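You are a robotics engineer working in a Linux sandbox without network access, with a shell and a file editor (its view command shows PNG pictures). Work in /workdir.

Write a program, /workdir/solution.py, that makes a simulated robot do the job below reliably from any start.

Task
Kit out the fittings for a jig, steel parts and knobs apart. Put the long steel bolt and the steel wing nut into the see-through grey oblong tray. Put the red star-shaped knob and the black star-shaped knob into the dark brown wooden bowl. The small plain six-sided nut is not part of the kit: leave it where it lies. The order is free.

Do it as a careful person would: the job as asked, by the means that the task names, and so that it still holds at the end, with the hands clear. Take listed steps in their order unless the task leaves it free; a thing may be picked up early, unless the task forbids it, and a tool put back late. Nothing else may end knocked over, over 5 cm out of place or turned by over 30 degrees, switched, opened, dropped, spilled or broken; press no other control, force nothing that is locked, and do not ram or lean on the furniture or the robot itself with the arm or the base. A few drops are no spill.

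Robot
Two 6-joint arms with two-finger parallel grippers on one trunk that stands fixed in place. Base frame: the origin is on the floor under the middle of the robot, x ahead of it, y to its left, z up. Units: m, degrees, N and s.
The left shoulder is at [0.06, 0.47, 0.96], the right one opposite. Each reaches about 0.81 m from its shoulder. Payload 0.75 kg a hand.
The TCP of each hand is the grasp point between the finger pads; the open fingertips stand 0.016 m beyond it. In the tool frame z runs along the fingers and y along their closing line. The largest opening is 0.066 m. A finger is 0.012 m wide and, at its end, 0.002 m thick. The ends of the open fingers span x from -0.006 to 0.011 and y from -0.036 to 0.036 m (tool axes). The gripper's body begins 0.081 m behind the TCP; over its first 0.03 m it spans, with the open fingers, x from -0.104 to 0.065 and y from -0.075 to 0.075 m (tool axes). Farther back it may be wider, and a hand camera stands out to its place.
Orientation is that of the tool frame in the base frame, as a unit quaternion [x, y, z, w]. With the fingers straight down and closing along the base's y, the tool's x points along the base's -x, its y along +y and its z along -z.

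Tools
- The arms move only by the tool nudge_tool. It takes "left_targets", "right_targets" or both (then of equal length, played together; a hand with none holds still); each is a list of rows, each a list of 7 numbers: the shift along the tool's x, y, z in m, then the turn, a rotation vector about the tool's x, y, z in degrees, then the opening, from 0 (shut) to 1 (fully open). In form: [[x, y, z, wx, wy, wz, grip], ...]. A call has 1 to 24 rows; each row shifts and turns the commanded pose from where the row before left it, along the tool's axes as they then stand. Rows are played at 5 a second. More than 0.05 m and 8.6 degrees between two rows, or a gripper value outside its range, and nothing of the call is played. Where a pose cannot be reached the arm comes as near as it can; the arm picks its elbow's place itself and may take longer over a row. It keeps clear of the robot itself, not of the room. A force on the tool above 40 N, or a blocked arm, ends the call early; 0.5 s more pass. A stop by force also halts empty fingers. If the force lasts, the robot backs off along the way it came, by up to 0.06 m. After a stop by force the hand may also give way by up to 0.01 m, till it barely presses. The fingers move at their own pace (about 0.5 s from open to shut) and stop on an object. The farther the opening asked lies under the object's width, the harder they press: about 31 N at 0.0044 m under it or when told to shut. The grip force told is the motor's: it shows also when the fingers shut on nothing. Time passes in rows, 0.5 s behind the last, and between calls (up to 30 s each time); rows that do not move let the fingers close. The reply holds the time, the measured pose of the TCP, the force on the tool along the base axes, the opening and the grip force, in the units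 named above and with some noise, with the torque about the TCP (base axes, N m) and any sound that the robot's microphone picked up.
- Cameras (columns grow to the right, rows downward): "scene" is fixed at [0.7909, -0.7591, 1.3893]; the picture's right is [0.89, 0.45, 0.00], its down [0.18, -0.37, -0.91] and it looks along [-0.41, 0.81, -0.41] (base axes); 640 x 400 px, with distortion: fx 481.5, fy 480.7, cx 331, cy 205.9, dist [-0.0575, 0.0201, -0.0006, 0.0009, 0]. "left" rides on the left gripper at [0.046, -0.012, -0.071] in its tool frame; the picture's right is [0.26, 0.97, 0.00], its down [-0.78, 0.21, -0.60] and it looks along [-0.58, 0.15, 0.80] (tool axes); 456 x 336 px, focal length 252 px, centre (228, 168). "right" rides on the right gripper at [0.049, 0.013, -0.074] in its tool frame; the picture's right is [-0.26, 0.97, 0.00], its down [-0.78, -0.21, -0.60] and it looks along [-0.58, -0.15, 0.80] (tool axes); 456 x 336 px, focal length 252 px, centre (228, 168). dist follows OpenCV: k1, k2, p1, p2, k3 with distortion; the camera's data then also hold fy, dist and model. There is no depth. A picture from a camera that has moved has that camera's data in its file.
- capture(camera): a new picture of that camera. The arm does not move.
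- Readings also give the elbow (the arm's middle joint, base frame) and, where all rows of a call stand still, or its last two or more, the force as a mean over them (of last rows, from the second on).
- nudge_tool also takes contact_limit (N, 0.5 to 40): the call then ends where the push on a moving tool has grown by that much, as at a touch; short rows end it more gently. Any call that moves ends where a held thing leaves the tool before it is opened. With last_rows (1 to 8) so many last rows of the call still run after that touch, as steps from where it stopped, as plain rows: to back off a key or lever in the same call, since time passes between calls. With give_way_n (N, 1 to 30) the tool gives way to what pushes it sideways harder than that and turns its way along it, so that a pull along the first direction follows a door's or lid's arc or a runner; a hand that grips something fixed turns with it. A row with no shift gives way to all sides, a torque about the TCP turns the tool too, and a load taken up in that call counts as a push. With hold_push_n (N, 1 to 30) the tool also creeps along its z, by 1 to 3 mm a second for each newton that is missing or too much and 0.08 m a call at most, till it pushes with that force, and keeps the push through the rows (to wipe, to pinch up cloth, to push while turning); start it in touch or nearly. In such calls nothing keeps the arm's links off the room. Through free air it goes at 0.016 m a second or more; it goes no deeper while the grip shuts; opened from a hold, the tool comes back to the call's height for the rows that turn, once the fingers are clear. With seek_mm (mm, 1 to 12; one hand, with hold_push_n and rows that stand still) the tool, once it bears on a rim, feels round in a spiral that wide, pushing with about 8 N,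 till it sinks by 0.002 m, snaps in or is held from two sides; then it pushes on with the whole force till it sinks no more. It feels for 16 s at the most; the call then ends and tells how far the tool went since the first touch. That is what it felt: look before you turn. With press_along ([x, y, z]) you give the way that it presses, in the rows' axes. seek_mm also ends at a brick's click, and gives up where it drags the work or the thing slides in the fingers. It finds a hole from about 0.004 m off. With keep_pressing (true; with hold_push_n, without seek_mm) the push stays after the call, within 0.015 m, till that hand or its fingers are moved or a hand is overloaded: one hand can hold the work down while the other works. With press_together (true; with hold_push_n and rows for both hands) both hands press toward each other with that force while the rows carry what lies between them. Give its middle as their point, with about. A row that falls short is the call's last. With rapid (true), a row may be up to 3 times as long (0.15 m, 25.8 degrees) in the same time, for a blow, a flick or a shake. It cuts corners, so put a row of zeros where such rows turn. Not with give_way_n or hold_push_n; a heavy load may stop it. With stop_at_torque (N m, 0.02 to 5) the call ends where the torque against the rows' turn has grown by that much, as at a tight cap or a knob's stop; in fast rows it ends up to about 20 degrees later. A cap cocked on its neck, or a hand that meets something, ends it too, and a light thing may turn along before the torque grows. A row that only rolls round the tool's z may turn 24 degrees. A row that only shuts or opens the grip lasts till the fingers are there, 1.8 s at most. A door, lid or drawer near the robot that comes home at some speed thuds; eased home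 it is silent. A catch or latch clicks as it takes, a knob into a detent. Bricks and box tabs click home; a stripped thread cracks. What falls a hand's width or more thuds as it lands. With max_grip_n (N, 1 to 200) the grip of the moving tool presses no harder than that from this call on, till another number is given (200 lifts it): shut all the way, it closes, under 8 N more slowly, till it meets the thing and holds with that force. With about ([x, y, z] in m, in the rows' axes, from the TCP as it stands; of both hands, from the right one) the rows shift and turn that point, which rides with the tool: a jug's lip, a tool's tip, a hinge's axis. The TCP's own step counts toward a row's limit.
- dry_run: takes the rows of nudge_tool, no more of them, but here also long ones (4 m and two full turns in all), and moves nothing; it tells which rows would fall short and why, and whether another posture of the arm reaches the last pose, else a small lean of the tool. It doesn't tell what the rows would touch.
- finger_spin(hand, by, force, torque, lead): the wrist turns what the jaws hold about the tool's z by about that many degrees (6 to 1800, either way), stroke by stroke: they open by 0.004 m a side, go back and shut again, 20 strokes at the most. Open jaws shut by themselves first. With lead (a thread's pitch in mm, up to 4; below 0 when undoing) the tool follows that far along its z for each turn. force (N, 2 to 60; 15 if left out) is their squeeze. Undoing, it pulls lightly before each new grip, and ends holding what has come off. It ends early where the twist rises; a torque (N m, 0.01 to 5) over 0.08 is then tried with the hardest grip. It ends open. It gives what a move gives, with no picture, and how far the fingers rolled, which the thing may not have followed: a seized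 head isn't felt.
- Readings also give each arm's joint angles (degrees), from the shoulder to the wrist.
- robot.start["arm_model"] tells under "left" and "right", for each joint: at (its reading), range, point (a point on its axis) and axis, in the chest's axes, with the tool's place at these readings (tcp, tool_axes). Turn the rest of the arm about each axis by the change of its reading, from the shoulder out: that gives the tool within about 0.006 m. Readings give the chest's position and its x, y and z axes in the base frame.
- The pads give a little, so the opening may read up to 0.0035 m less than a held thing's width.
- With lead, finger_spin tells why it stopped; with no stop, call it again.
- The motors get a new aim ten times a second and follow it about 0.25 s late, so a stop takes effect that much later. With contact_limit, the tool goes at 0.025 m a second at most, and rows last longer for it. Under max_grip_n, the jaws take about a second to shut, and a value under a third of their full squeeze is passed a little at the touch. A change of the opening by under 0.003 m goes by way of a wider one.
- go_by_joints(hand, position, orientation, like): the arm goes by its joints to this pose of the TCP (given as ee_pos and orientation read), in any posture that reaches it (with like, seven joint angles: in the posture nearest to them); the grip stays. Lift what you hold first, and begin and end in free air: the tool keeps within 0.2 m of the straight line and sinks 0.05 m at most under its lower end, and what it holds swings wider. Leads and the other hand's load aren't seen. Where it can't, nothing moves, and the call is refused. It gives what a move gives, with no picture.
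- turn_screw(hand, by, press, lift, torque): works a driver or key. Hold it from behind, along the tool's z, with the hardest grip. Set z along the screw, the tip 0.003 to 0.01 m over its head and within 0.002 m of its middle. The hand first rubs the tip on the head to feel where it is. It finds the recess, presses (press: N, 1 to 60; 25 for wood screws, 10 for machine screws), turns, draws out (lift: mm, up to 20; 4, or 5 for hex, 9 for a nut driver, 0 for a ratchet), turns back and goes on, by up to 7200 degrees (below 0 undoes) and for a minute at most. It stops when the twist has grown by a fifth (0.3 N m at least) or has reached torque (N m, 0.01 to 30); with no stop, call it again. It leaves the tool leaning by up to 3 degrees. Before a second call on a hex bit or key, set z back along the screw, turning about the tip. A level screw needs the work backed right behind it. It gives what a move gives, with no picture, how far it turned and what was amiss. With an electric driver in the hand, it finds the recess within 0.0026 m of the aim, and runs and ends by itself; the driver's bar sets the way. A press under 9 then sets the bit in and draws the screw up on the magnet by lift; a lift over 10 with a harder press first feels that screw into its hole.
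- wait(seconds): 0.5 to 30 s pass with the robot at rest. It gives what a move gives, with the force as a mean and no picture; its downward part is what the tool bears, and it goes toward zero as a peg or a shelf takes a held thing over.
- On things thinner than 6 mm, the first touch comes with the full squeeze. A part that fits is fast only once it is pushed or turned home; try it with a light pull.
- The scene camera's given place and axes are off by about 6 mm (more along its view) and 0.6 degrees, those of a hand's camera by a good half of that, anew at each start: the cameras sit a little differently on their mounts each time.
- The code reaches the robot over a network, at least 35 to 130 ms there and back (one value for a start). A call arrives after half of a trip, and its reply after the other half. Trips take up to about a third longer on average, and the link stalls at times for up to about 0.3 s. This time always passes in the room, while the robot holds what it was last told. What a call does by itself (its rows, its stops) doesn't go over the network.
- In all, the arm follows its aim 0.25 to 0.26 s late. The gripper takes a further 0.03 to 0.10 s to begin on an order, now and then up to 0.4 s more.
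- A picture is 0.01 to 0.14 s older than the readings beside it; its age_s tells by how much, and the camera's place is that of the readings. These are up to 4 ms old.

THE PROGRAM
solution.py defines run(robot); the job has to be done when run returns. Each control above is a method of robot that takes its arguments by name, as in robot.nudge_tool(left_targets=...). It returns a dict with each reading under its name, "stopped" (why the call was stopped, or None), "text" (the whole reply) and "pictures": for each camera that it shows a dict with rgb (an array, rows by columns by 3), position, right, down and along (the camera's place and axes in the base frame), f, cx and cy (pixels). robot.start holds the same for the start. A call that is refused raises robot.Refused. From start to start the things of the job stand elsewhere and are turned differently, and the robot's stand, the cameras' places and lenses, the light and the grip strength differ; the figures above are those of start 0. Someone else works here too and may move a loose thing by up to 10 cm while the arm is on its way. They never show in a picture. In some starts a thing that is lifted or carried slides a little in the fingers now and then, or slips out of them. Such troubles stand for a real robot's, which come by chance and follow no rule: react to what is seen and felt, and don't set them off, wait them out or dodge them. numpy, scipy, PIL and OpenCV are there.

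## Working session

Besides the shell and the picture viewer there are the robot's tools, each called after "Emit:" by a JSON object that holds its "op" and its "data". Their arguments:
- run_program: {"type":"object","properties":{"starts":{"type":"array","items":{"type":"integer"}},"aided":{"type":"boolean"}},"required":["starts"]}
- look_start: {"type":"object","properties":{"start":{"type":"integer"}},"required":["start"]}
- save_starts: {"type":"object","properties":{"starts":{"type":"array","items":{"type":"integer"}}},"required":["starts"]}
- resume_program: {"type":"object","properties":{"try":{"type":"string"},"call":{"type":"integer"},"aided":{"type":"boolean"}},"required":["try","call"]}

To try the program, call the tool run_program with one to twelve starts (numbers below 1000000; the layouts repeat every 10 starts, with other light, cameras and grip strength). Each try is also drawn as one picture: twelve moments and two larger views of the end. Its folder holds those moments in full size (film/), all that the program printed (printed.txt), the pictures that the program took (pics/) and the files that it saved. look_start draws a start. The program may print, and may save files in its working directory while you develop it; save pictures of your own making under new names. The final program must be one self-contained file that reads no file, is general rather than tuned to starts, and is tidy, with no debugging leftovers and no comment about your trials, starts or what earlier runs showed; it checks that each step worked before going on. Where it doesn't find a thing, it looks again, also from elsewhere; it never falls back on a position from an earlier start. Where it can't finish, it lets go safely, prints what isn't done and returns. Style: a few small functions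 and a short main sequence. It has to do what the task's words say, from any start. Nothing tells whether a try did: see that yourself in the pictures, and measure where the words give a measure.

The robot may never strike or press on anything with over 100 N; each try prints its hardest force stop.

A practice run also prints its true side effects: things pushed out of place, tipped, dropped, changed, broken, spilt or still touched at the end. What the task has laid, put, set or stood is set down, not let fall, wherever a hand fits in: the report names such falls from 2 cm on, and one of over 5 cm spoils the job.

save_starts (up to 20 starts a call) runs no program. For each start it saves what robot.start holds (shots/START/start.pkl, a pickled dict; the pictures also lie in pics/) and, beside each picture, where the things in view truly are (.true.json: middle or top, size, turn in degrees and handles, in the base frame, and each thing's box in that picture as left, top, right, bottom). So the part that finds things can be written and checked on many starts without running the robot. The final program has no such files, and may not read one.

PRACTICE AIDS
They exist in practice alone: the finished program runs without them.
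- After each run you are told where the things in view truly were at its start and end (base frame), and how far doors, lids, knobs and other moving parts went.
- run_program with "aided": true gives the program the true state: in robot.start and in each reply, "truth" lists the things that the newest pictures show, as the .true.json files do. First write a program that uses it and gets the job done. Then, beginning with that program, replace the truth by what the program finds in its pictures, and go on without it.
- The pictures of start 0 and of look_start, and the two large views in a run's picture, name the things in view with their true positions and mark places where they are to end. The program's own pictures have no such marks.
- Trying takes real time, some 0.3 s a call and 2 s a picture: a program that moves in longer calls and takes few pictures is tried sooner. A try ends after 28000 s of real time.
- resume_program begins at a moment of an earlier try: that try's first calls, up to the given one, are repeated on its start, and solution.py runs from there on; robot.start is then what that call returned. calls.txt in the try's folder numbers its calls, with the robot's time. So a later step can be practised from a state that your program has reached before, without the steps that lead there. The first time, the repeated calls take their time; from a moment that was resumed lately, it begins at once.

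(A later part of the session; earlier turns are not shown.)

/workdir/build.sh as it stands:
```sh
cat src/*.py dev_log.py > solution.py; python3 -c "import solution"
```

```bash
cd /workdir && cat src/b_calib.py src/d_bench.py
```

```text
# ---------------------------------------------------------------- calibration

TEXEL = 0.0015
BENCH_GRID = np.stack(np.meshgrid(np.arange(0.24, 1.0, TEXEL), np.arange(-0.62, 0.62, TEXEL), [BENCH],
                                  indexing="ij"), -1)[:, :, 0].astype(np.float32)
DITHER = np.random.default_rng(0).normal(0, 0.001, BENCH_GRID.shape[:2]).astype(np.float32)


def find_tips(views):
    """Pixels of the open fingertips' corners: the fingers are what stays dark in every picture."""
    brightest = np.max([view.rgb.mean(2) for view in views], 0).astype(np.float32)
    tips = []
    for corner, inward in zip(views[0].project(moved(views[0].tool, TIP_CORNERS)), (1, -1)):
        window = cv2.resize(cv2.getRectSubPix(brightest, (60, 60), tuple(corner)), None, fx=4, fy=4)
        rows, columns = np.nonzero(window < np.percentile(window, [3, 70]).mean())
        tip = np.argmax(inward * columns - rows)
        tips.append(corner + (np.array([columns[tip], rows[tip]]) + 0.5) / 4 - 30)
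    return np.array(tips)


def bare_bench(view):
    """Where on the grid the view shows nothing but bench."""
    light, warmth, _ = view.tones()
    plain = (view.on_bench & (abs(warmth - 0.02) < 0.11) & (abs(light + 0.1) < 0.4)).astype(np.uint8)
    plain = cv2.erode(cv2.morphologyEx(plain, cv2.MORPH_CLOSE, disc(1)), disc(3))
    near = np.linalg.norm(BENCH_GRID - view.camera[:3, 3], axis=-1) < min(0.55, 3 * (view.camera[2, 3] - BENCH))
    return cv2.remap(plain, view.project(BENCH_GRID).astype(np.float32), None, cv2.INTER_NEAREST) * near


def extent(views):
    """Where the bare bench ends: at the front, to the right and to the left."""
    bare, xs, ys = np.max([bare_bench(view) for view in views], 0), BENCH_GRID[:, 0, 0], BENCH_GRID[0, :, 1]
    before = xs[(bare[:, abs(ys) < 0.45].mean(1) < 0.3) & (xs < 0.5)]
    across = ys[bare[abs(xs - 0.6) < 0.15].mean(0) > 0.15]
    return before.max(initial=0.3), across.min(initial=-0.3), across.max(initial=0.3)


def flatten(view):
    """Keep with the view the bench's specks and scratches as they would look from straight above."""
    seen = bare_bench(view).astype(np.float32)
    flat = cv2.remap(view.tones()[0], view.project(BENCH_GRID).astype(np.float32), None, cv2.INTER_LINEAR) * seen
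    fine, coarse = (cv2.GaussianBlur(flat, (0, 0), s) / (cv2.GaussianBlur(seen, (0, 0), s) + 1e-6) for s in (0.8, 4))
    view.grain = np.where(seen > 0, np.clip(fine - coarse, -0.03, 0.03), DITHER)
    view.usable, view.flattened_as = cv2.blur(seen, (33, 33)) > 0.85, copy.copy(view)


def match(one, other, search, half=16):
    """The same spots of the bench in two views, as pixels of each."""
    wide, pairs = half + search, []
    middles = np.argwhere((one.usable & other.usable)[wide:-wide:12, wide:-wide:12]) * 12 + wide
    for i, j in middles[::len(middles) // 40 + 1]:
        fit = cv2.matchTemplate(other.grain[i - wide:i + wide + 1, j - wide:j + wide + 1],
                                one.grain[i - half:i + half + 1, j - half:j + half + 1], cv2.TM_CCOEFF_NORMED)
        _, best, _, (x, y) = cv2.minMaxLoc(fit)
        if best < 0.45 or min(x, y) == 0 or max(x, y) == 2 * search:
            continue
        before, after = fit[[y - 1, y], [x, x - 1]], fit[[y + 1, y], [x, x + 1]]
        shift = np.array([y, x]) - search + (after - before) / (4 * best - 2 * (before + after) + 1e-9)
        if cv2.circle(fit, (x, y), 5, 0, -1).max() < 0.8 * best:
            pairs.append([BENCH_GRID[i, j], BENCH_GRID[i, j] + np.r_[shift * TEXEL, 0]])
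    if len(pairs) < 4:
        return []
    pairs = np.array(pairs)
    return [(one, other, one.flattened_as.project(pairs[:, 0]), other.flattened_as.project(pairs[:, 1]))]


def fit_errors(arms, views, matches, scale):
    """Set the arms' errors so that matched spots coincide and the fingertips are where they are seen."""
    views = [view for view in views if view.arm in arms]
    matches = [m for m in matches if m[0].arm in arms or m[1].arm in arms]

    def misfit(values):
        for arm, part in zip(arms, values.reshape(len(arms), -1)):
            arm.errors = part * Arm.SPREAD
        for view in views:
            view.update()
        spots = np.concatenate([[[0, 0]]] + [np.vstack([other.project(one.ground(here)) - there,
                                                        one.project(other.ground(there)) - here])
                                             for one, other, here, there in matches]).ravel()
        softened = np.sign(spots) * scale * np.sqrt(np.log1p((spots / scale) ** 2))
        firsts = [next(view for view in views if view.arm is arm) for arm in arms]
        tips = [view.project(moved(view.tool, TIP_CORNERS)) - view.arm.tips for view in firsts]
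        return np.r_[softened, 3 * np.ravel(tips), values]

    start = np.concatenate([arm.errors / Arm.SPREAD for arm in arms])
    misfit(least_squares(misfit, start, max_nfev=10, ftol=1e-4).x)


def calibrate(arms, views):
    """Measure the arms' errors from overlapping views, coarsely and then finely; returns the matches."""
    for arm in arms:
        arm.tips = find_tips([view for view in views if view.arm is arm])
    for search, scales in ((40, (10, 2)), (10, (0.7,))):
        for view in views:
            flatten(view)
        matches = [m for k, one in enumerate(views) for other in views[:k] for m in match(one, other, search)]
        for scale in scales:
            fit_errors(arms, views, matches, scale)
    return matches


def refine(view, views, matches):
    """Add a new view to the calibration, which keeps it true in the posture at hand."""
    flatten(view)
    nearest = sorted(views, key=lambda other: -np.count_nonzero(view.usable & other.usable))[:4]
    found = [m for other in nearest for m in match(view, other, 8)]
    if found:
        views.append(view)
        matches += found
        fit_errors([view.arm], views, matches, 0.7)


def survey(arm):
    """Views of the arm's half of the bench, taken clear of what the first of them show at its side."""
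    views = []
    for ahead, out, heading, tilt, roll in SURVEY:
        if len(views) >= 3:
            out = min(out, max(arm.outward * np.array(extent(views)[1:])) - 0.08)
        with contextlib.suppress(Trouble):      # a view from short of the pose serves too
            arm.go(hand_pose((ahead, arm.outward * out, HIGH), -arm.outward * heading, tilt, -arm.outward * roll), 0.03)
        views.append(View(arm))
        arm.bench_colour = np.median(np.vstack([view.log[view.on_bench] for view in views]), 0)
    with contextlib.suppress(Trouble):
        arm.go(arm.rest_pose(), 0.03)
    return views


# ---------------------------------------------------------------- the bench

CELL = 0.0025


def cells(points):
    return tuple(np.clip((points[:, :2] + [0, 0.75]) / CELL, 0, 599).astype(int).T)


def clearance(relief, poses, cloud):
    """The least height of the cloud over the relief, in any of the poses."""
    points = np.vstack([moved(pose, cloud) for pose in poses])
    return np.min(points[:, 2] - relief[cells(points)])


def gap(points, others):
    return KDTree(points).query(others)[0].min()


class Bench:
    """The arms, and what their cameras have shown of the bench and the things on it."""

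    def __init__(self, arms):
        self.arms, self.things, self.hints = arms, {}, {}
        self.views = [view for arm in arms for view in survey(arm)]
        self.matches = calibrate(arms, self.views)
        self.front, self.right, self.left = extent(self.views)
        DEBUG(f"extent {self.front:.3f} {self.right:.3f} {self.left:.3f}")
        for name in KINDS:
            if name not in self.things:
                self.notice(name, self.views)

    def other(self, arm):
        return self.arms[arm is self.arms[0]]

    def look(self, arm):
        view = View(arm, self.other(arm))
        refine(view, self.views, self.matches)
        return view

    def look_at(self, spot, distance, swing=0):
        """A view of the spot, by the empty hand that is best placed for it."""
        arm = min(self.arms, key=lambda arm: (arm.load is not None, 2 * np.linalg.norm(spot - arm.shoulder)
                                              + np.linalg.norm(spot - arm.pose()[:3, 3])))
        pose = arm.look_pose(spot, distance, swing)
        self.make_way(arm, [pose], spot)
        self.travel(arm, pose)
        return self.look(arm)

    def is_placed(self, name):
        thing, container = self.things.get(name), self.things.get(JOB[name])
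        return bool(thing and container and container.covers(thing.position, 0.006))

    def forget(self, name, spot):
        """Strike a thing from what is known, keeping only where to begin looking for it."""
        self.things.pop(name, None)
        self.hints[name] = np.r_[spot[:2], BENCH]

    def note(self, thing):
        """Keep a thing that has been found; what was laid into it has come along."""
        self.things[thing.name] = thing
        for name, inside in self.things.items():
            if JOB.get(name) == thing.name and inside.place[3] > 0:
                self.things[name] = inside.shifted(thing.position - self.hints[thing.name])

    def bears(self, point):
        return point[0] > self.front + 0.01 and self.right + 0.02 < point[1] < self.left - 0.02

    def notice(self, name, views):
        """Note the thing, and its kin that are not known yet, if the views show them clearly on the bench."""
        known = list(self.things.values()) if len(kin(name)) > 1 else []
        for thing in recognise(kin(name), views, known, self.bears):
            DEBUG(f"  cand {thing.name} {KINDS[thing.name][1].index(thing.shape)} {np.round(thing.place, 3)} {thing.score:.2f}/{thing.seen:.1f}") if thing.score > .3 else 0
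            if thing.name not in self.things and thing.score * min(thing.seen, 1) > 0.5:
                self.note(thing)

    def notice_inside(self, name, views, expected=()):
        """The same for a thing in its container: several views must agree, unless it lies where it is expected."""
        container = self.things.get(JOB.get(name))
        if container is None or name in self.things:
            return
        known = [self.things[other] for other in kin(name) if other in self.things]
        found = recognise([name], views, known, lambda point: container.covers(point, 0.006),
                          ROOM[container.name][0], expected)
        misses = [min((np.linalg.norm(thing.middle() - spot) for spot in expected), default=1) for thing in found]
        for miss, thing in sorted(zip(misses, found), key=lambda pair: pair[0]):
            DEBUG(f"  inside {thing.name} {KINDS[thing.name][1].index(thing.shape)} {np.round(thing.place, 3)} {thing.score:.2f}/{thing.seen:.1f} {[np.round((thing.middle() - spot) * 1000) for spot in expected]}") if thing.score > .2 else 0
            if thing.score > 0.35 and thing.seen > (0.2 if miss < 0.04 else 1.8):
                self.things.setdefault(name, thing)

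    def find(self, name):
        """The thing; one that is not known is looked for from three sides where it last was, and then all over."""
        if name in self.things:
            return self.things[name]
        spots = list(grid((0.45, 0.7), (-0.3, 0.3), (BENCH, BENCH), step=0.26))
        spots += [thing.position for thing in self.things.values() if thing.name == JOB.get(name)]
        if name in self.hints:
            spots = sorted(spots + [self.hints[name]], key=lambda spot: np.linalg.norm(spot - self.hints[name]))
        for spot in spots:
            views = []
            for swing in (0, 35, -35):
                views.append(self.look_at(spot, 0.26 + 1.5 * KINDS[name][1][0].radius, swing))
                self.notice(name, views)
                if len(views) == 3:
                    self.notice_inside(name, views)
                if name in self.things:
                    return self.things[name]
        raise Lost(f"the {name} is nowhere to be seen")

    def follow(self, name, views):
        """Fit a thing anew and return how far that shifts it; infinite if the newest view shows it gone."""
        before = self.things[name]
        self.things[name] = thing = settle(before, views, before.shape.radius / 10)
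        shift = np.linalg.norm(thing.points() - before.points(), axis=1).max()
        score, seen = contrast(thing, views[-1])
        DEBUG(f"  follow {name} {np.round((thing.place - before.place) * [1000, 1000, 57.3, 0], 1)} {score:.2f}/{seen:.1f}")
        if score > (0.45 if name in ROOM else 0.25) and seen > 0.1 and shift < (0.025 if name in ROOM else 0.018):
            return shift
        self.forget(name, before.position)
        self.notice(name, views[-1:])
        return np.inf

    def relief(self, margin=3, without=None):
        """Heights to keep above: the things, widened by a margin in cells, and whatever stands at the sides."""
        relief = np.full((600, 600), BENCH, np.float32)
        for name, thing in self.things.items():
            if name != without:
                np.maximum.at(relief, cells(thing.points()), thing.points()[:, 2])
        (front, _), (right, left) = cells(np.array([[self.front + 0.03, self.right], [0, self.left]]))
        relief[front:, :right] = relief[front:, left:] = HIGH - 0.02
        return cv2.erode(cv2.dilate(relief, disc(margin + 2)), disc(2))

    def travel(self, arm, goal):
        """Up, over and down to the goal; high enough for the tallest thing, wherever it may stand by now."""
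        start, cloud = arm.pose(), hand_cloud(arm.reading("opening"))
        if np.allclose(goal, start, atol=0.008):
            return
        relief = np.maximum(self.relief(), BENCH + BOWL[:, 2].max())
        cloud = cloud if arm.load is None else np.vstack([cloud, arm.load])
        for height in np.arange(BENCH, HIGH, 0.01):
            way = [arm.raised(start, height), arm.raised(goal, height)]
            if clearance(relief, between(*way, 25), cloud) > 0.02:
                break
        for pose in way + [goal]:
            if not np.allclose(pose, arm.pose(), atol=0.008):
                arm.go(pose, stride=0.03 if arm.load is None else 0.02)

    def make_way(self, arm, poses, spot):
        """Take the other arm clear of the way through these poses: to overlook the spot if it can, else to rest."""
        other, taken = self.other(arm), arm.footprint(between(arm.pose(), poses[0]) + poses)
        places = [other.look_pose(spot, distance, least_tilt=30) for distance in (0.47, 0.55)]
        for place in places if other.load is None else [other.pose()]:
            passing = other.footprint(between(other.pose(), place))
            if gap(taken, other.footprint([place])) > 0.04 and gap(arm.footprint([arm.pose()]), passing) > 0.025:
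                DEBUG(f"  way {other.side} {np.round(place[:3, 3], 2)} gap {gap(taken, other.footprint([place])):.3f}")
                return self.travel(other, place)
        DEBUG(f"  way {other.side} rest gap {gap(taken, other.footprint([other.rest_pose()])):.3f}")
        self.travel(other, other.rest_pose())

    def watch(self, arm, name, within=0.012):
        """Whether the container is about where it is thought to be, for all that the other hand's camera shows."""
        before, view = self.things[name], View(self.other(arm), arm)
        if contrast(before, view)[1] < 0.2 or self.follow(name, [view]) < within:
            self.things[name] = before
        return self.things.get(name) is before
```

```bash
cd /workdir && cat src/c_see.py; cat p6.py; cat p1.py; cat dev_log.py
```

```text
# ---------------------------------------------------------------- shapes

def rings(*levels):
    """A body of revolution from (radius, height) pairs, in mm."""
    points = []
    for radius, height in levels:
        angles = np.linspace(0, 2 * np.pi, max(12, int(radius * 0.8)), endpoint=False)
        points.append(np.c_[radius * np.cos(angles), radius * np.sin(angles), np.full_like(angles, height)])
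    return np.vstack(points) / 1000


class Shape:
    """A thing in one way of lying, as convex parts. It is gripped at `grip`, closing along its y."""

    def __init__(self, parts, grip=(0, 0, 0), width=0, period=360, unseen=(), tipped=(0, 0, 0)):
        pose = frame(rotvec=np.radians(tipped))
        pose[2, 3] = -moved(pose, np.vstack([*parts, *unseen]))[:, 2].min()
        pose[:2, 3] = -moved(pose, np.array(grip) / 1000)[:2]
        self.parts = [moved(pose, part) for part in parts]
        self.points = moved(pose, np.vstack([*parts, *unseen]))
        self.grip, self.width, self.period = moved(pose, np.array(grip) / 1000), width / 1000, period
        self.middle = np.vstack(self.parts).mean(0)
        self.radius = np.linalg.norm(self.points[:, :2], axis=1).max()


BOLT = [rings((9.2, -23), (9.2, -15.5)), rings(*[(5, z) for z in np.linspace(-15.5, 35, 7)])]
WING = np.array([[x, y, z] for x, z in [(4, 2), (4, 10), (13, 18), (17, 19), (19, 15), (14, 7)]
                 for y in (-1.2, 1.2)]) / 1000
WING_NUT = [rings((7.5, 0), (6, 10)), WING, WING * [-1, 1, 1]]
STAR = [rings((19, 0), (20, 4), (20, 10), (18, 14), (10, 14))]
STUD_AND_POINTS = [rings((4, 20), (4, 30), (4, 40)), rings((23, 2), (23, 12))]
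KNOB = [Shape(STAR, (0, 0, 30), 8, period=0, unseen=STUD_AND_POINTS),
        Shape(STAR, (0, 0, 7), 43, unseen=STUD_AND_POINTS, tipped=(0, 120, 0))]
TRAY = np.array([[*point, z] for point in grid((-0.09, 0.09), (-0.05, 0.05), step=0.007)
                 for z in ([0, 0.002] if abs(point[0]) < 0.089 and abs(point[1]) < 0.049 else [0, 0.035])])
BOWL = rings((33, 0), (50, 12), (63, 28), (70, 42), (73, 55), (68, 55), (65, 42), (58, 29), (53, 22), (47, 16),
             (41, 11), (34, 7), (26, 6), (18, 6), (10, 6), (2, 6))

# For each thing: what it looks like, and its ways of lying.
KINDS = {
    "tray": ("grey", [Shape([TRAY], period=180)]),
    "bowl": ("brown", [Shape([BOWL], period=0)]),
    "red knob": ("red", KNOB),
    "black knob": ("black", KNOB),
    "bolt": ("steel", [Shape(BOLT, width=10, tipped=(0, 93, 0))]),
    "wing nut": ("steel", [Shape(WING_NUT, (0, 0, 6), 13, period=180),
                           Shape(WING_NUT, (0, 0, 6), 13, tipped=(105, 0, 0))]),
    "nut": ("steel", [Shape([rings((9, 0), (9, 8))], period=0)]),
}

# For each container: the height of its floor, and where in it things may be set down.
ROOM = {"tray": (0.002, grid((-0.054, 0.054), (-0.012, 0.012), (0, 0), step=0.018)),
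        "bowl": (0.01, rings((22, 0), (29, 0), (36, 0)))}


class Thing:
    """A thing at a place (x, y, turn and height over the bench), with how well the views bear that out."""

    def __init__(self, name, shape, place):
        self.name, self.shape, self.place = name, shape, np.array(place, float)
        self.pose = frame((*self.place[:2], BENCH + self.place[3]), (0, 0, self.place[2]))
        self.position = self.pose[:3, 3]
        self.gain = self.score = self.seen = 0.0

    def points(self):
        return moved(self.pose, self.shape.points)

    def middle(self):
        return moved(self.pose, self.shape.middle)

    def covers(self, point, margin=0.0):
        outline = cv2.convexHull(self.points()[:, :2].astype(np.float32))
        return cv2.pointPolygonTest(outline, (float(point[0]), float(point[1])), True) > margin

    def shifted(self, shift):
        return Thing(self.name, self.shape, self.place + [shift[0], shift[1], 0, 0])


# ---------------------------------------------------------------- recognition

def ramp(value, low, high):
    return np.clip((value - low) / (high - low), 0, 1)


def local_median(image, scale, size):
    coded = np.clip(128 + image * scale, 0, 255).astype(np.uint8)
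    return (cv2.medianBlur(coded, int(np.clip(size, 15, 121)) | 1) - 127.5) / scale


def brown(view):
    light, warmth, redness = view.tones()
    return ramp(warmth + 0.15 * light, 0.0, 0.1) * ramp(redness, 0.6, 0.4) * ramp(light, -0.1, -0.3), True


def red(view):
    return ramp(view.tones()[2], 0.3, 0.6), cv2.erode(brown(view)[0], disc(2)) < 0.5


def black(view):
    """Dark and without tint. A glossy face may shine grey, which counts too where it lies amid the bowl's brown."""
    (light, warmth, _), wood = view.tones(), brown(view)[0]
    outlines, _ = cv2.findContours(np.uint8(wood > 0.5), cv2.RETR_EXTERNAL, cv2.CHAIN_APPROX_SIMPLE)
    dark = np.maximum(ramp(light, -0.5, -0.85), cv2.drawContours(np.zeros_like(wood), outlines, -1, 1, cv2.FILLED))
    return dark * ramp(warmth + 0.18 * light, -0.11, -0.21), cv2.erode(wood, disc(2)) < 0.5


def grey(view):
    """Cooler than the bench; that cannot be told in front of the bowl, nor where the picture is overexposed."""
    light, warmth, _ = view.tones()
    telling = (cv2.dilate(brown(view)[0], disc(2)) < 0.5) & (view.log[..., 0] < np.log(242))
    return ramp(warmth, -0.13, -0.21) * ramp(light, -0.9, -0.6), telling


def steel(view):
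    """Steel mirrors the room, so it is whatever differs from the bench or the tray around it."""
    (light, warmth, _), size = view.tones(), view.focal * 0.035 / (view.camera[2, 3] - BENCH + 0.03)
    ground_light, ground_warmth = local_median(light, 100, size), local_median(warmth, 250, size)
    tint = np.where(ground_warmth < -0.12, warmth - ground_warmth, np.minimum(warmth - ground_warmth, 0))
    amount = ramp(np.hypot((light - ground_light) / 0.5, tint / 0.14), 0, 1)
    return amount, (ground_light > -0.85) & (ground_warmth < 0.16)


LOOKS = {"brown": brown, "red": red, "black": black, "grey": grey, "steel": steel}


def evidence(view, look):
    """For each pixel, how much it has this look (0 to 1), and whether it can tell."""
    if look not in view.evidence:
        amount, telling = LOOKS[look](view)
        telling = (view.on_bench & telling).astype(np.float32)
        view.evidence[look] = (amount * telling).astype(np.float32), telling
    return view.evidence[look]


def gain(thing, views):
    """The area of the thing's outline that has its look, less the area that has not."""
    total = 0.0
    for view in views:
        amount, telling = evidence(view, KINDS[thing.name][0])
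        outlines = [cv2.convexHull((view.project(moved(thing.pose, part)) * 8).astype(np.int32))
                    for part in thing.shape.parts]
        corners = np.vstack(outlines)[:, 0] // 8
        (left, top), (right, bottom) = np.maximum(corners.min(0), 0), np.maximum(corners.max(0) + 2, 0)
        window = np.s_[top:bottom, left:right]
        votes = (2 * amount[window] - telling[window]) * view.areas[window]
        if votes.size:
            mask = np.zeros(votes.shape, np.uint8)
            for outline in outlines:
                cv2.fillConvexPoly(mask, outline - np.int32([left * 8, top * 8]), 1, shift=3)
            total += votes[mask > 0].sum()
    return total


def contrast(thing, view):
    """How far the thing's outline stands out from its surround, and the share of it that is in view."""
    amount, telling = evidence(view, KINDS[thing.name][0])
    parts, pixel = [moved(thing.pose, part) for part in thing.shape.parts], view.pixel_size(thing.position)
    inside = view.silhouette(parts)
    away = cv2.distanceTransform(1 - inside, cv2.DIST_L2, 3) * pixel
    inside, around = inside * telling, ((away > 0.003 + pixel) & (away < 0.010 + pixel)) * telling
    hull = cv2.convexHull(view.project(np.vstack(parts)).astype(np.float32))
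    shown = cv2.fillConvexPoly(np.zeros_like(telling), hull.astype(np.int32), 1) * telling
    return ((amount * inside).sum() / (inside.sum() + 1) - (amount * around).sum() / (around.sum() + 1),
            min(1.0, shown.sum() / (cv2.contourArea(hull) + 1)))


def settle(thing, views, reach):
    """Shift and turn the thing, by steps from `reach` down, to where it fits the views best."""
    thing = Thing(thing.name, thing.shape, thing.place)
    thing.gain = gain(thing, views)
    ways = np.diag([1, 1, 1 / thing.shape.radius, 0])[:3 if thing.shape.period else 2]
    for _ in range(60):
        before = thing
        for way in np.vstack([ways, -ways]):
            trial = Thing(thing.name, thing.shape, thing.place + way * reach)
            trial.gain = gain(trial, views)
            thing = trial if trial.gain > thing.gain else thing
        reach /= 2 if thing is before else 1
        if reach < 0.0004:
            break
    contrasts, shares = np.array([contrast(thing, view) for view in views]).T
    thing.score, thing.seen = contrasts @ shares / (shares.sum() + 1e-6), shares.sum()
    return thing


def kin(name):
    """The things that have the same look as this one."""
    return [other for other in KINDS if KINDS[other][0] == KINDS[name][0]]


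def blobs(name, views, known, height, allowed):
    """Allowed places that have the thing's look, other than on the known things; the most often seen first."""
    shape, found = min((KINDS[other][1][0] for other in kin(name)), key=lambda shape: shape.radius), []
    for view in views:
        taken = cv2.dilate(view.silhouette([thing.points() for thing in known]), disc(3))
        solid = cv2.morphologyEx((evidence(view, KINDS[name][0])[0] > 0.5) * (1 - taken), cv2.MORPH_CLOSE, disc(1))
        _, _, stats, middles = cv2.connectedComponentsWithStats(solid)
        for area, spot in zip(stats[1:, 4], view.ground(middles[1:], height + shape.middle[2])):
            area = area * (view.pixel_size(spot) / shape.radius) ** 2
            if area > 0.5 and view.pixel_size(spot) < max(0.002, shape.radius / 20) and allowed(spot):
                found.append((min(area, 2), spot))
    spots, apart = [], max(0.02, 0.6 * shape.radius)
    for _, spot in sorted(found, key=lambda blob: -sum(
            area / (1 + np.linalg.norm(blob[1] - other) / apart) ** 4 for area, other in found)):
        if all(np.linalg.norm(spot - other) > apart for other in spots):
            spots.append(spot)
    return spots[:12]


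def identify(names, spot, views, height):
    """Which of the named things, lying how, explains best what the nearest views show at the spot."""
    views = sorted((view for view in views if view.shows(spot)), key=lambda view: view.pixel_size(spot))[:3]
    fits = []
    for name in names:
        for rank, shape in enumerate(KINDS[name][1] if views else []):
            trials = [Thing(name, shape, (*(spot - moved(frame(rotvec=(0, 0, turn)), shape.middle))[:2], turn, height))
                      for turn in np.radians(np.arange(0, shape.period or 1, 20))]
            for trial in sorted(trials, key=lambda trial: -gain(trial, views))[:3]:
                fit = settle(trial, views, shape.radius / 5)
                fits.append((fit.gain - (0.1 * abs(fit.gain) if rank else 0), fit))
    return max(fits, key=lambda fit: fit[0])[1] if fits else None


def recognise(names, views, known, allowed, height=0.0, guesses=()):
    """What the views show of the named things, which have one look, in allowed places; the clearest first."""
    spots = [*guesses, *blobs(names[0], views, known, height, allowed)]
    fits, found = [identify(names, spot, views, height) for spot in spots], []
    for thing in sorted(filter(None, fits), key=lambda thing: -thing.gain):
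        if allowed(thing.position) and not any(other.covers(thing.position, -0.004) for other in known + found):
            found.append(thing)
    return sorted(found, key=lambda thing: -thing.score * min(thing.seen, 1))
from p1 import *
B=mk('runs/005_start2')
for name in g['JOB']:
    try: plan(B,name)
    except g['Trouble'] as t: print('TROUBLE',name,t)
B=mk('runs/005_start2')
for name,arm in(('wing nut',B.arms[0]),('black knob',B.arms[1])):
    t0=B.things[name]; u=t0.position-arm.shoulder-arm.errors[12:]; u[2]=0; d0=np.linalg.norm(u)
    for d in (.76,.77,.78,.785,.79,.795):
        B.things[name]=t0.shifted(u/d0*(d-d0)); print(d,end='')
        try: g['plan_grasp'](B,B.things[name],B.things[g['JOB'][name]])
        except g['Trouble'] as t: print(' TROUBLE',name,t)
from replay import *
g=source('a_core.py','b_calib.py','c_see.py','d_bench.py','e_job.py'); g['DEBUG']=print
def mk(d):
    arms,V=loadcal(g,d)
    S=[v for h in arms for v in [w for w in V if w.arm.side==h][:7]]
    B=g['Bench'].__new__(g['Bench']); B.arms=list(arms.values()); B.things={}; B.hints={}; B.views=S
    B.front,B.right,B.left=g['extent'](S)
    for name in g['KINDS']:
        if name not in B.things: B.notice(name,S)
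    return B
def plan(B,name):
    th,co=B.things[name],B.things[g['JOB'][name]]
    t0=time.time(); arm,pose,op=g['plan_grasp'](B,th,co); t1=time.time()
    arm.source=pose; arm.load=g['moved'](np.linalg.inv(pose),th.points()); B.forget(name,th.position)
    arm.reply=dict(arm.reply); arm.reply[arm.side+'_opening']=th.shape.width
    p,a=g['plan_release'](B,arm,co); print('    times %.1f %.1f'%(t1-t0,time.time()-t1))
    c=g['moved'](p,arm.load.mean(0))
    if co.name=='bowl': c=co.position+(c-co.position)*.7
    rel=p@np.linalg.inv(pose)@th.pose
    B.things[name]=g['Thing'](name,th.shape,(*(c if co.name=='bowl' else rel[:3,3])[:2],np.arctan2(rel[1,0],rel[0,0]),g['ROOM'][co.name][0])); arm.load=None
if __name__=='__main__':
  for d in RUNS[int(sys.argv[1])::2]:
    print('==',d); B=mk(d)
    for name in g['JOB']:
        try: plan(B,name)
        except (g['Trouble'],KeyError) as t: print('TROUBLE',name,t)


# ---- development harness
import pickle as _pickle
class _Rec:
    def __init__(s, robot): s.r = robot; s.start = robot.start; s.Refused = robot.Refused; s.log = [('start', {}, robot.start)]
    def __getattr__(s, n):
        def f(**k):
            o = getattr(s.r, n)(**k); s.log.append((n, k, o)); return o
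        return f
_run = run
def run(robot):
    rec = _Rec(robot)
    try: _run(rec)
    finally:
        import resource; print('peak MB', resource.getrusage(resource.RUSAGE_SELF).ru_maxrss // 1024, 'cpu', resource.getrusage(resource.RUSAGE_SELF).ru_utime)
        _pickle.dump(rec.log, open('log.pkl', 'wb'))

_REC = []
_init = _Rec.__init__
def _init2(s, robot): _init(s, robot); _REC.append(s)
_Rec.__init__ = _init2
def DEBUG(text):
    t = next((o['time'] for n, k, o in _REC[-1].log[::-1] if 'time' in o), 0)
    print(f'[{len(_REC[-1].log) - 1} {t:.0f}s]', text)
```

```bash
cd /workdir && (timeout 500 python3 p6.py > o0.txt 2>&1 & timeout 500 python3 p1.py 0 > o1.txt 2>&1; wait); grep -v cand o0.txt; grep -v "cand\|times" o1.txt; ls runs | tail -30
```

```text
 grasp bolt right margin 3 tilt 36 heading 44 yaw 233 open 0.066 D 0.568
 release cost 6.4 tilt 36 load [-0.01 -0.02  0.01] bottom 0.004 D 0.457 back 0.000 wide -0.002
    times 0.5 0.6
 grasp wing nut right margin 3 tilt 60 heading 6 yaw 157 open 0.066 D 0.596
 release cost 10.3 tilt 40 load [0.04 0.04 0.01] bottom 0.004 D 0.502 back 0.000 wide -0.008
    times 0.4 0.6
 grasp red knob left margin 3 tilt 46 heading -25 yaw 0 open 0.066 D 0.447
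 release cost 21.5 tilt 60 load [-0.02  0.01  0.04] bottom 0.023 D 0.568 back 0.000 wide -0.000
    times 0.5 1.5
 grasp black knob left margin 3 tilt 70 heading -17 yaw 0 open 0.066 D 0.603
 release cost 28.2 tilt 60 load [-0.03 -0.02  0.05] bottom 0.030 D 0.582 back 0.008 wide 0.000
    times 0.4 1.5
0.76 grasp wing nut right margin 3 tilt 60 heading 6 yaw 157 open 0.066 D 0.602
0.77 grasp wing nut right margin 3 tilt 60 heading 11 yaw 157 open 0.066 D 0.603
0.78 TROUBLE wing nut neither hand can get at it
0.785 TROUBLE wing nut neither hand can get at it
0.79 TROUBLE wing nut neither hand can get at it
0.795 TROUBLE wing nut neither hand can get at it
0.76 grasp black knob left margin 3 tilt 68 heading -17 yaw 0 open 0.066 D 0.581
0.77 grasp black knob left margin 3 tilt 70 heading -17 yaw 0 open 0.066 D 0.587
0.78 grasp black knob left margin 3 tilt 70 heading -17 yaw 0 open 0.066 D 0.597
0.785 grasp black knob left margin 3 tilt 70 heading -17 yaw 0 open 0.066 D 0.602
0.79 grasp black knob left margin 3 tilt 70 heading -17 yaw 0 open 0.066 D 0.602
0.795 grasp black knob left margin 3 tilt 70 heading -17 yaw 0 open 0.066 D 0.601
== runs/005_start0
 grasp bolt right margin 3 tilt 20 heading -43 yaw 316 open 0.066 D 0.455
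 release cost 6.2 tilt 20 load [-0.03  0.01  0.01] bottom 0.004 D 0.550 back 0.000 wide 0.004
 grasp wing nut right margin 3 tilt 20 heading 96 yaw 101 open 0.066 D 0.562
 release cost 7.0 tilt 28 load [0.02 0.01 0.01] bottom 0.004 D 0.562 back 0.000 wide 0.001
 grasp red knob left margin 3 tilt 24 heading -34 yaw 0 open 0.066 D 0.441
 release cost 14.7 tilt 36 load [ 0.02 -0.01  0.03] bottom 0.008 D 0.548 back 0.000 wide 0.014
 grasp black knob left margin 3 tilt 56 heading -21 yaw 0 open 0.066 D 0.570
 release cost 20.4 tilt 52 load [-0.02  0.02  0.04] bottom 0.022 D 0.461 back 0.000 wide -0.001
== runs/005_start2
 grasp bolt right margin 3 tilt 36 heading 44 yaw 233 open 0.066 D 0.568
 release cost 6.4 tilt 36 load [-0.01 -0.02  0.01] bottom 0.004 D 0.457 back 0.000 wide -0.002
 grasp wing nut right margin 3 tilt 60 heading 6 yaw 157 open 0.066 D 0.596
 release cost 10.3 tilt 40 load [0.04 0.04 0.01] bottom 0.004 D 0.502 back 0.000 wide -0.008
 grasp red knob left margin 3 tilt 46 heading -25 yaw 0 open 0.066 D 0.447
 release cost 21.5 tilt 60 load [-0.02  0.01  0.04] bottom 0.023 D 0.568 back 0.000 wide -0.000
 grasp black knob left margin 3 tilt 70 heading -17 yaw 0 open 0.066 D 0.603
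 release cost 28.2 tilt 60 load [-0.03 -0.02  0.05] bottom 0.030 D 0.582 back 0.008 wide 0.000
== runs/005_start5
 grasp bolt right margin 3 tilt 18 heading -47 yaw 311 open 0.066 D 0.452
 release cost 6.3 tilt 16 load [-0.04 -0.    0.01] bottom 0.004 D 0.548 back 0.000 wide -0.003
 grasp wing nut right margin 3 tilt 18 heading 54 yaw 56 open 0.066 D 0.502
 release cost 7.4 tilt 24 load [0.02 0.   0.01] bottom 0.004 D 0.563 back 0.000 wide -0.005
 grasp red knob left margin 3 tilt 14 heading -20 yaw 0 open 0.066 D 0.522
 release cost 15.1 tilt 24 load [ 0.02 -0.01  0.03] bottom 0.010 D 0.561 back 0.003 wide 0.022
 grasp black knob left margin 3 tilt 22 heading -17 yaw 0 open 0.066 D 0.561
 release cost 20.0 tilt 36 load [-0.03  0.01  0.03] bottom 0.017 D 0.475 back 0.000 wide -0.007
== runs/005_start7
 grasp bolt right margin 3 tilt 10 heading -21 yaw 156 open 0.066 D 0.450
 release cost 5.9 tilt 12 load [-0.01 -0.04  0.01] bottom 0.004 D 0.538 back 0.000 wide 0.003
 grasp wing nut right margin 3 tilt 24 heading 9 yaw 9 open 0.066 D 0.566
 release cost 6.3 tilt 24 load [0.   0.02 0.01] bottom 0.004 D 0.540 back 0.000 wide 0.001
 grasp red knob left margin 3 tilt 10 heading -14 yaw 0 open 0.066 D 0.473
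 release cost 14.8 tilt 20 load [ 0.02 -0.01  0.03] bottom 0.009 D 0.542 back 0.000 wide 0.020
 grasp black knob left margin 3 tilt 54 heading -18 yaw 0 open 0.066 D 0.571
 release cost 20.7 tilt 40 load [-0.02  0.02  0.03] bottom 0.015 D 0.437 back 0.000 wide -0.001
== runs/005_start9
 grasp bolt right margin 3 tilt 14 heading -28 yaw 150 open 0.066 D 0.559
 release cost 5.9 tilt 16 load [-0.04 -0.01  0.01] bottom 0.004 D 0.492 back 0.000 wide 0.004
 grasp wing nut right margin 3 tilt 10 heading -54 yaw 121 open 0.066 D 0.497
 release cost 6.6 tilt 12 load [0.04 0.01 0.01] bottom 0.004 D 0.567 back 0.000 wide 0.004
 grasp red knob left margin 3 tilt 22 heading -35 yaw 0 open 0.066 D 0.456
 release cost 15.2 tilt 24 load [0.01 0.02 0.03] bottom 0.013 D 0.561 back 0.003 wide 0.002
 grasp black knob left margin 3 tilt 28 heading -25 yaw 0 open 0.066 D 0.560
 release cost 20.6 tilt 28 load [-0.03 -0.01  0.04] bottom 0.024 D 0.553 back 0.000 wide 0.004
011_start6
012_start38
012_start39
012_start40
012_start41
012_start42
012_start43
012_start44
012_start45
012_start46
012_start47
013_start32
013_start41
013_start46
014_start1
014_start2
014_start5
014_start8
015_start48
015_start49
015_start50
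015_start51
015_start52
015_start53
016_start52
017_start52
018_start52
019_start48
019_start50
019_start52
```

```bash
cd /workdir && sh build.sh
```

```text
(no output)
```

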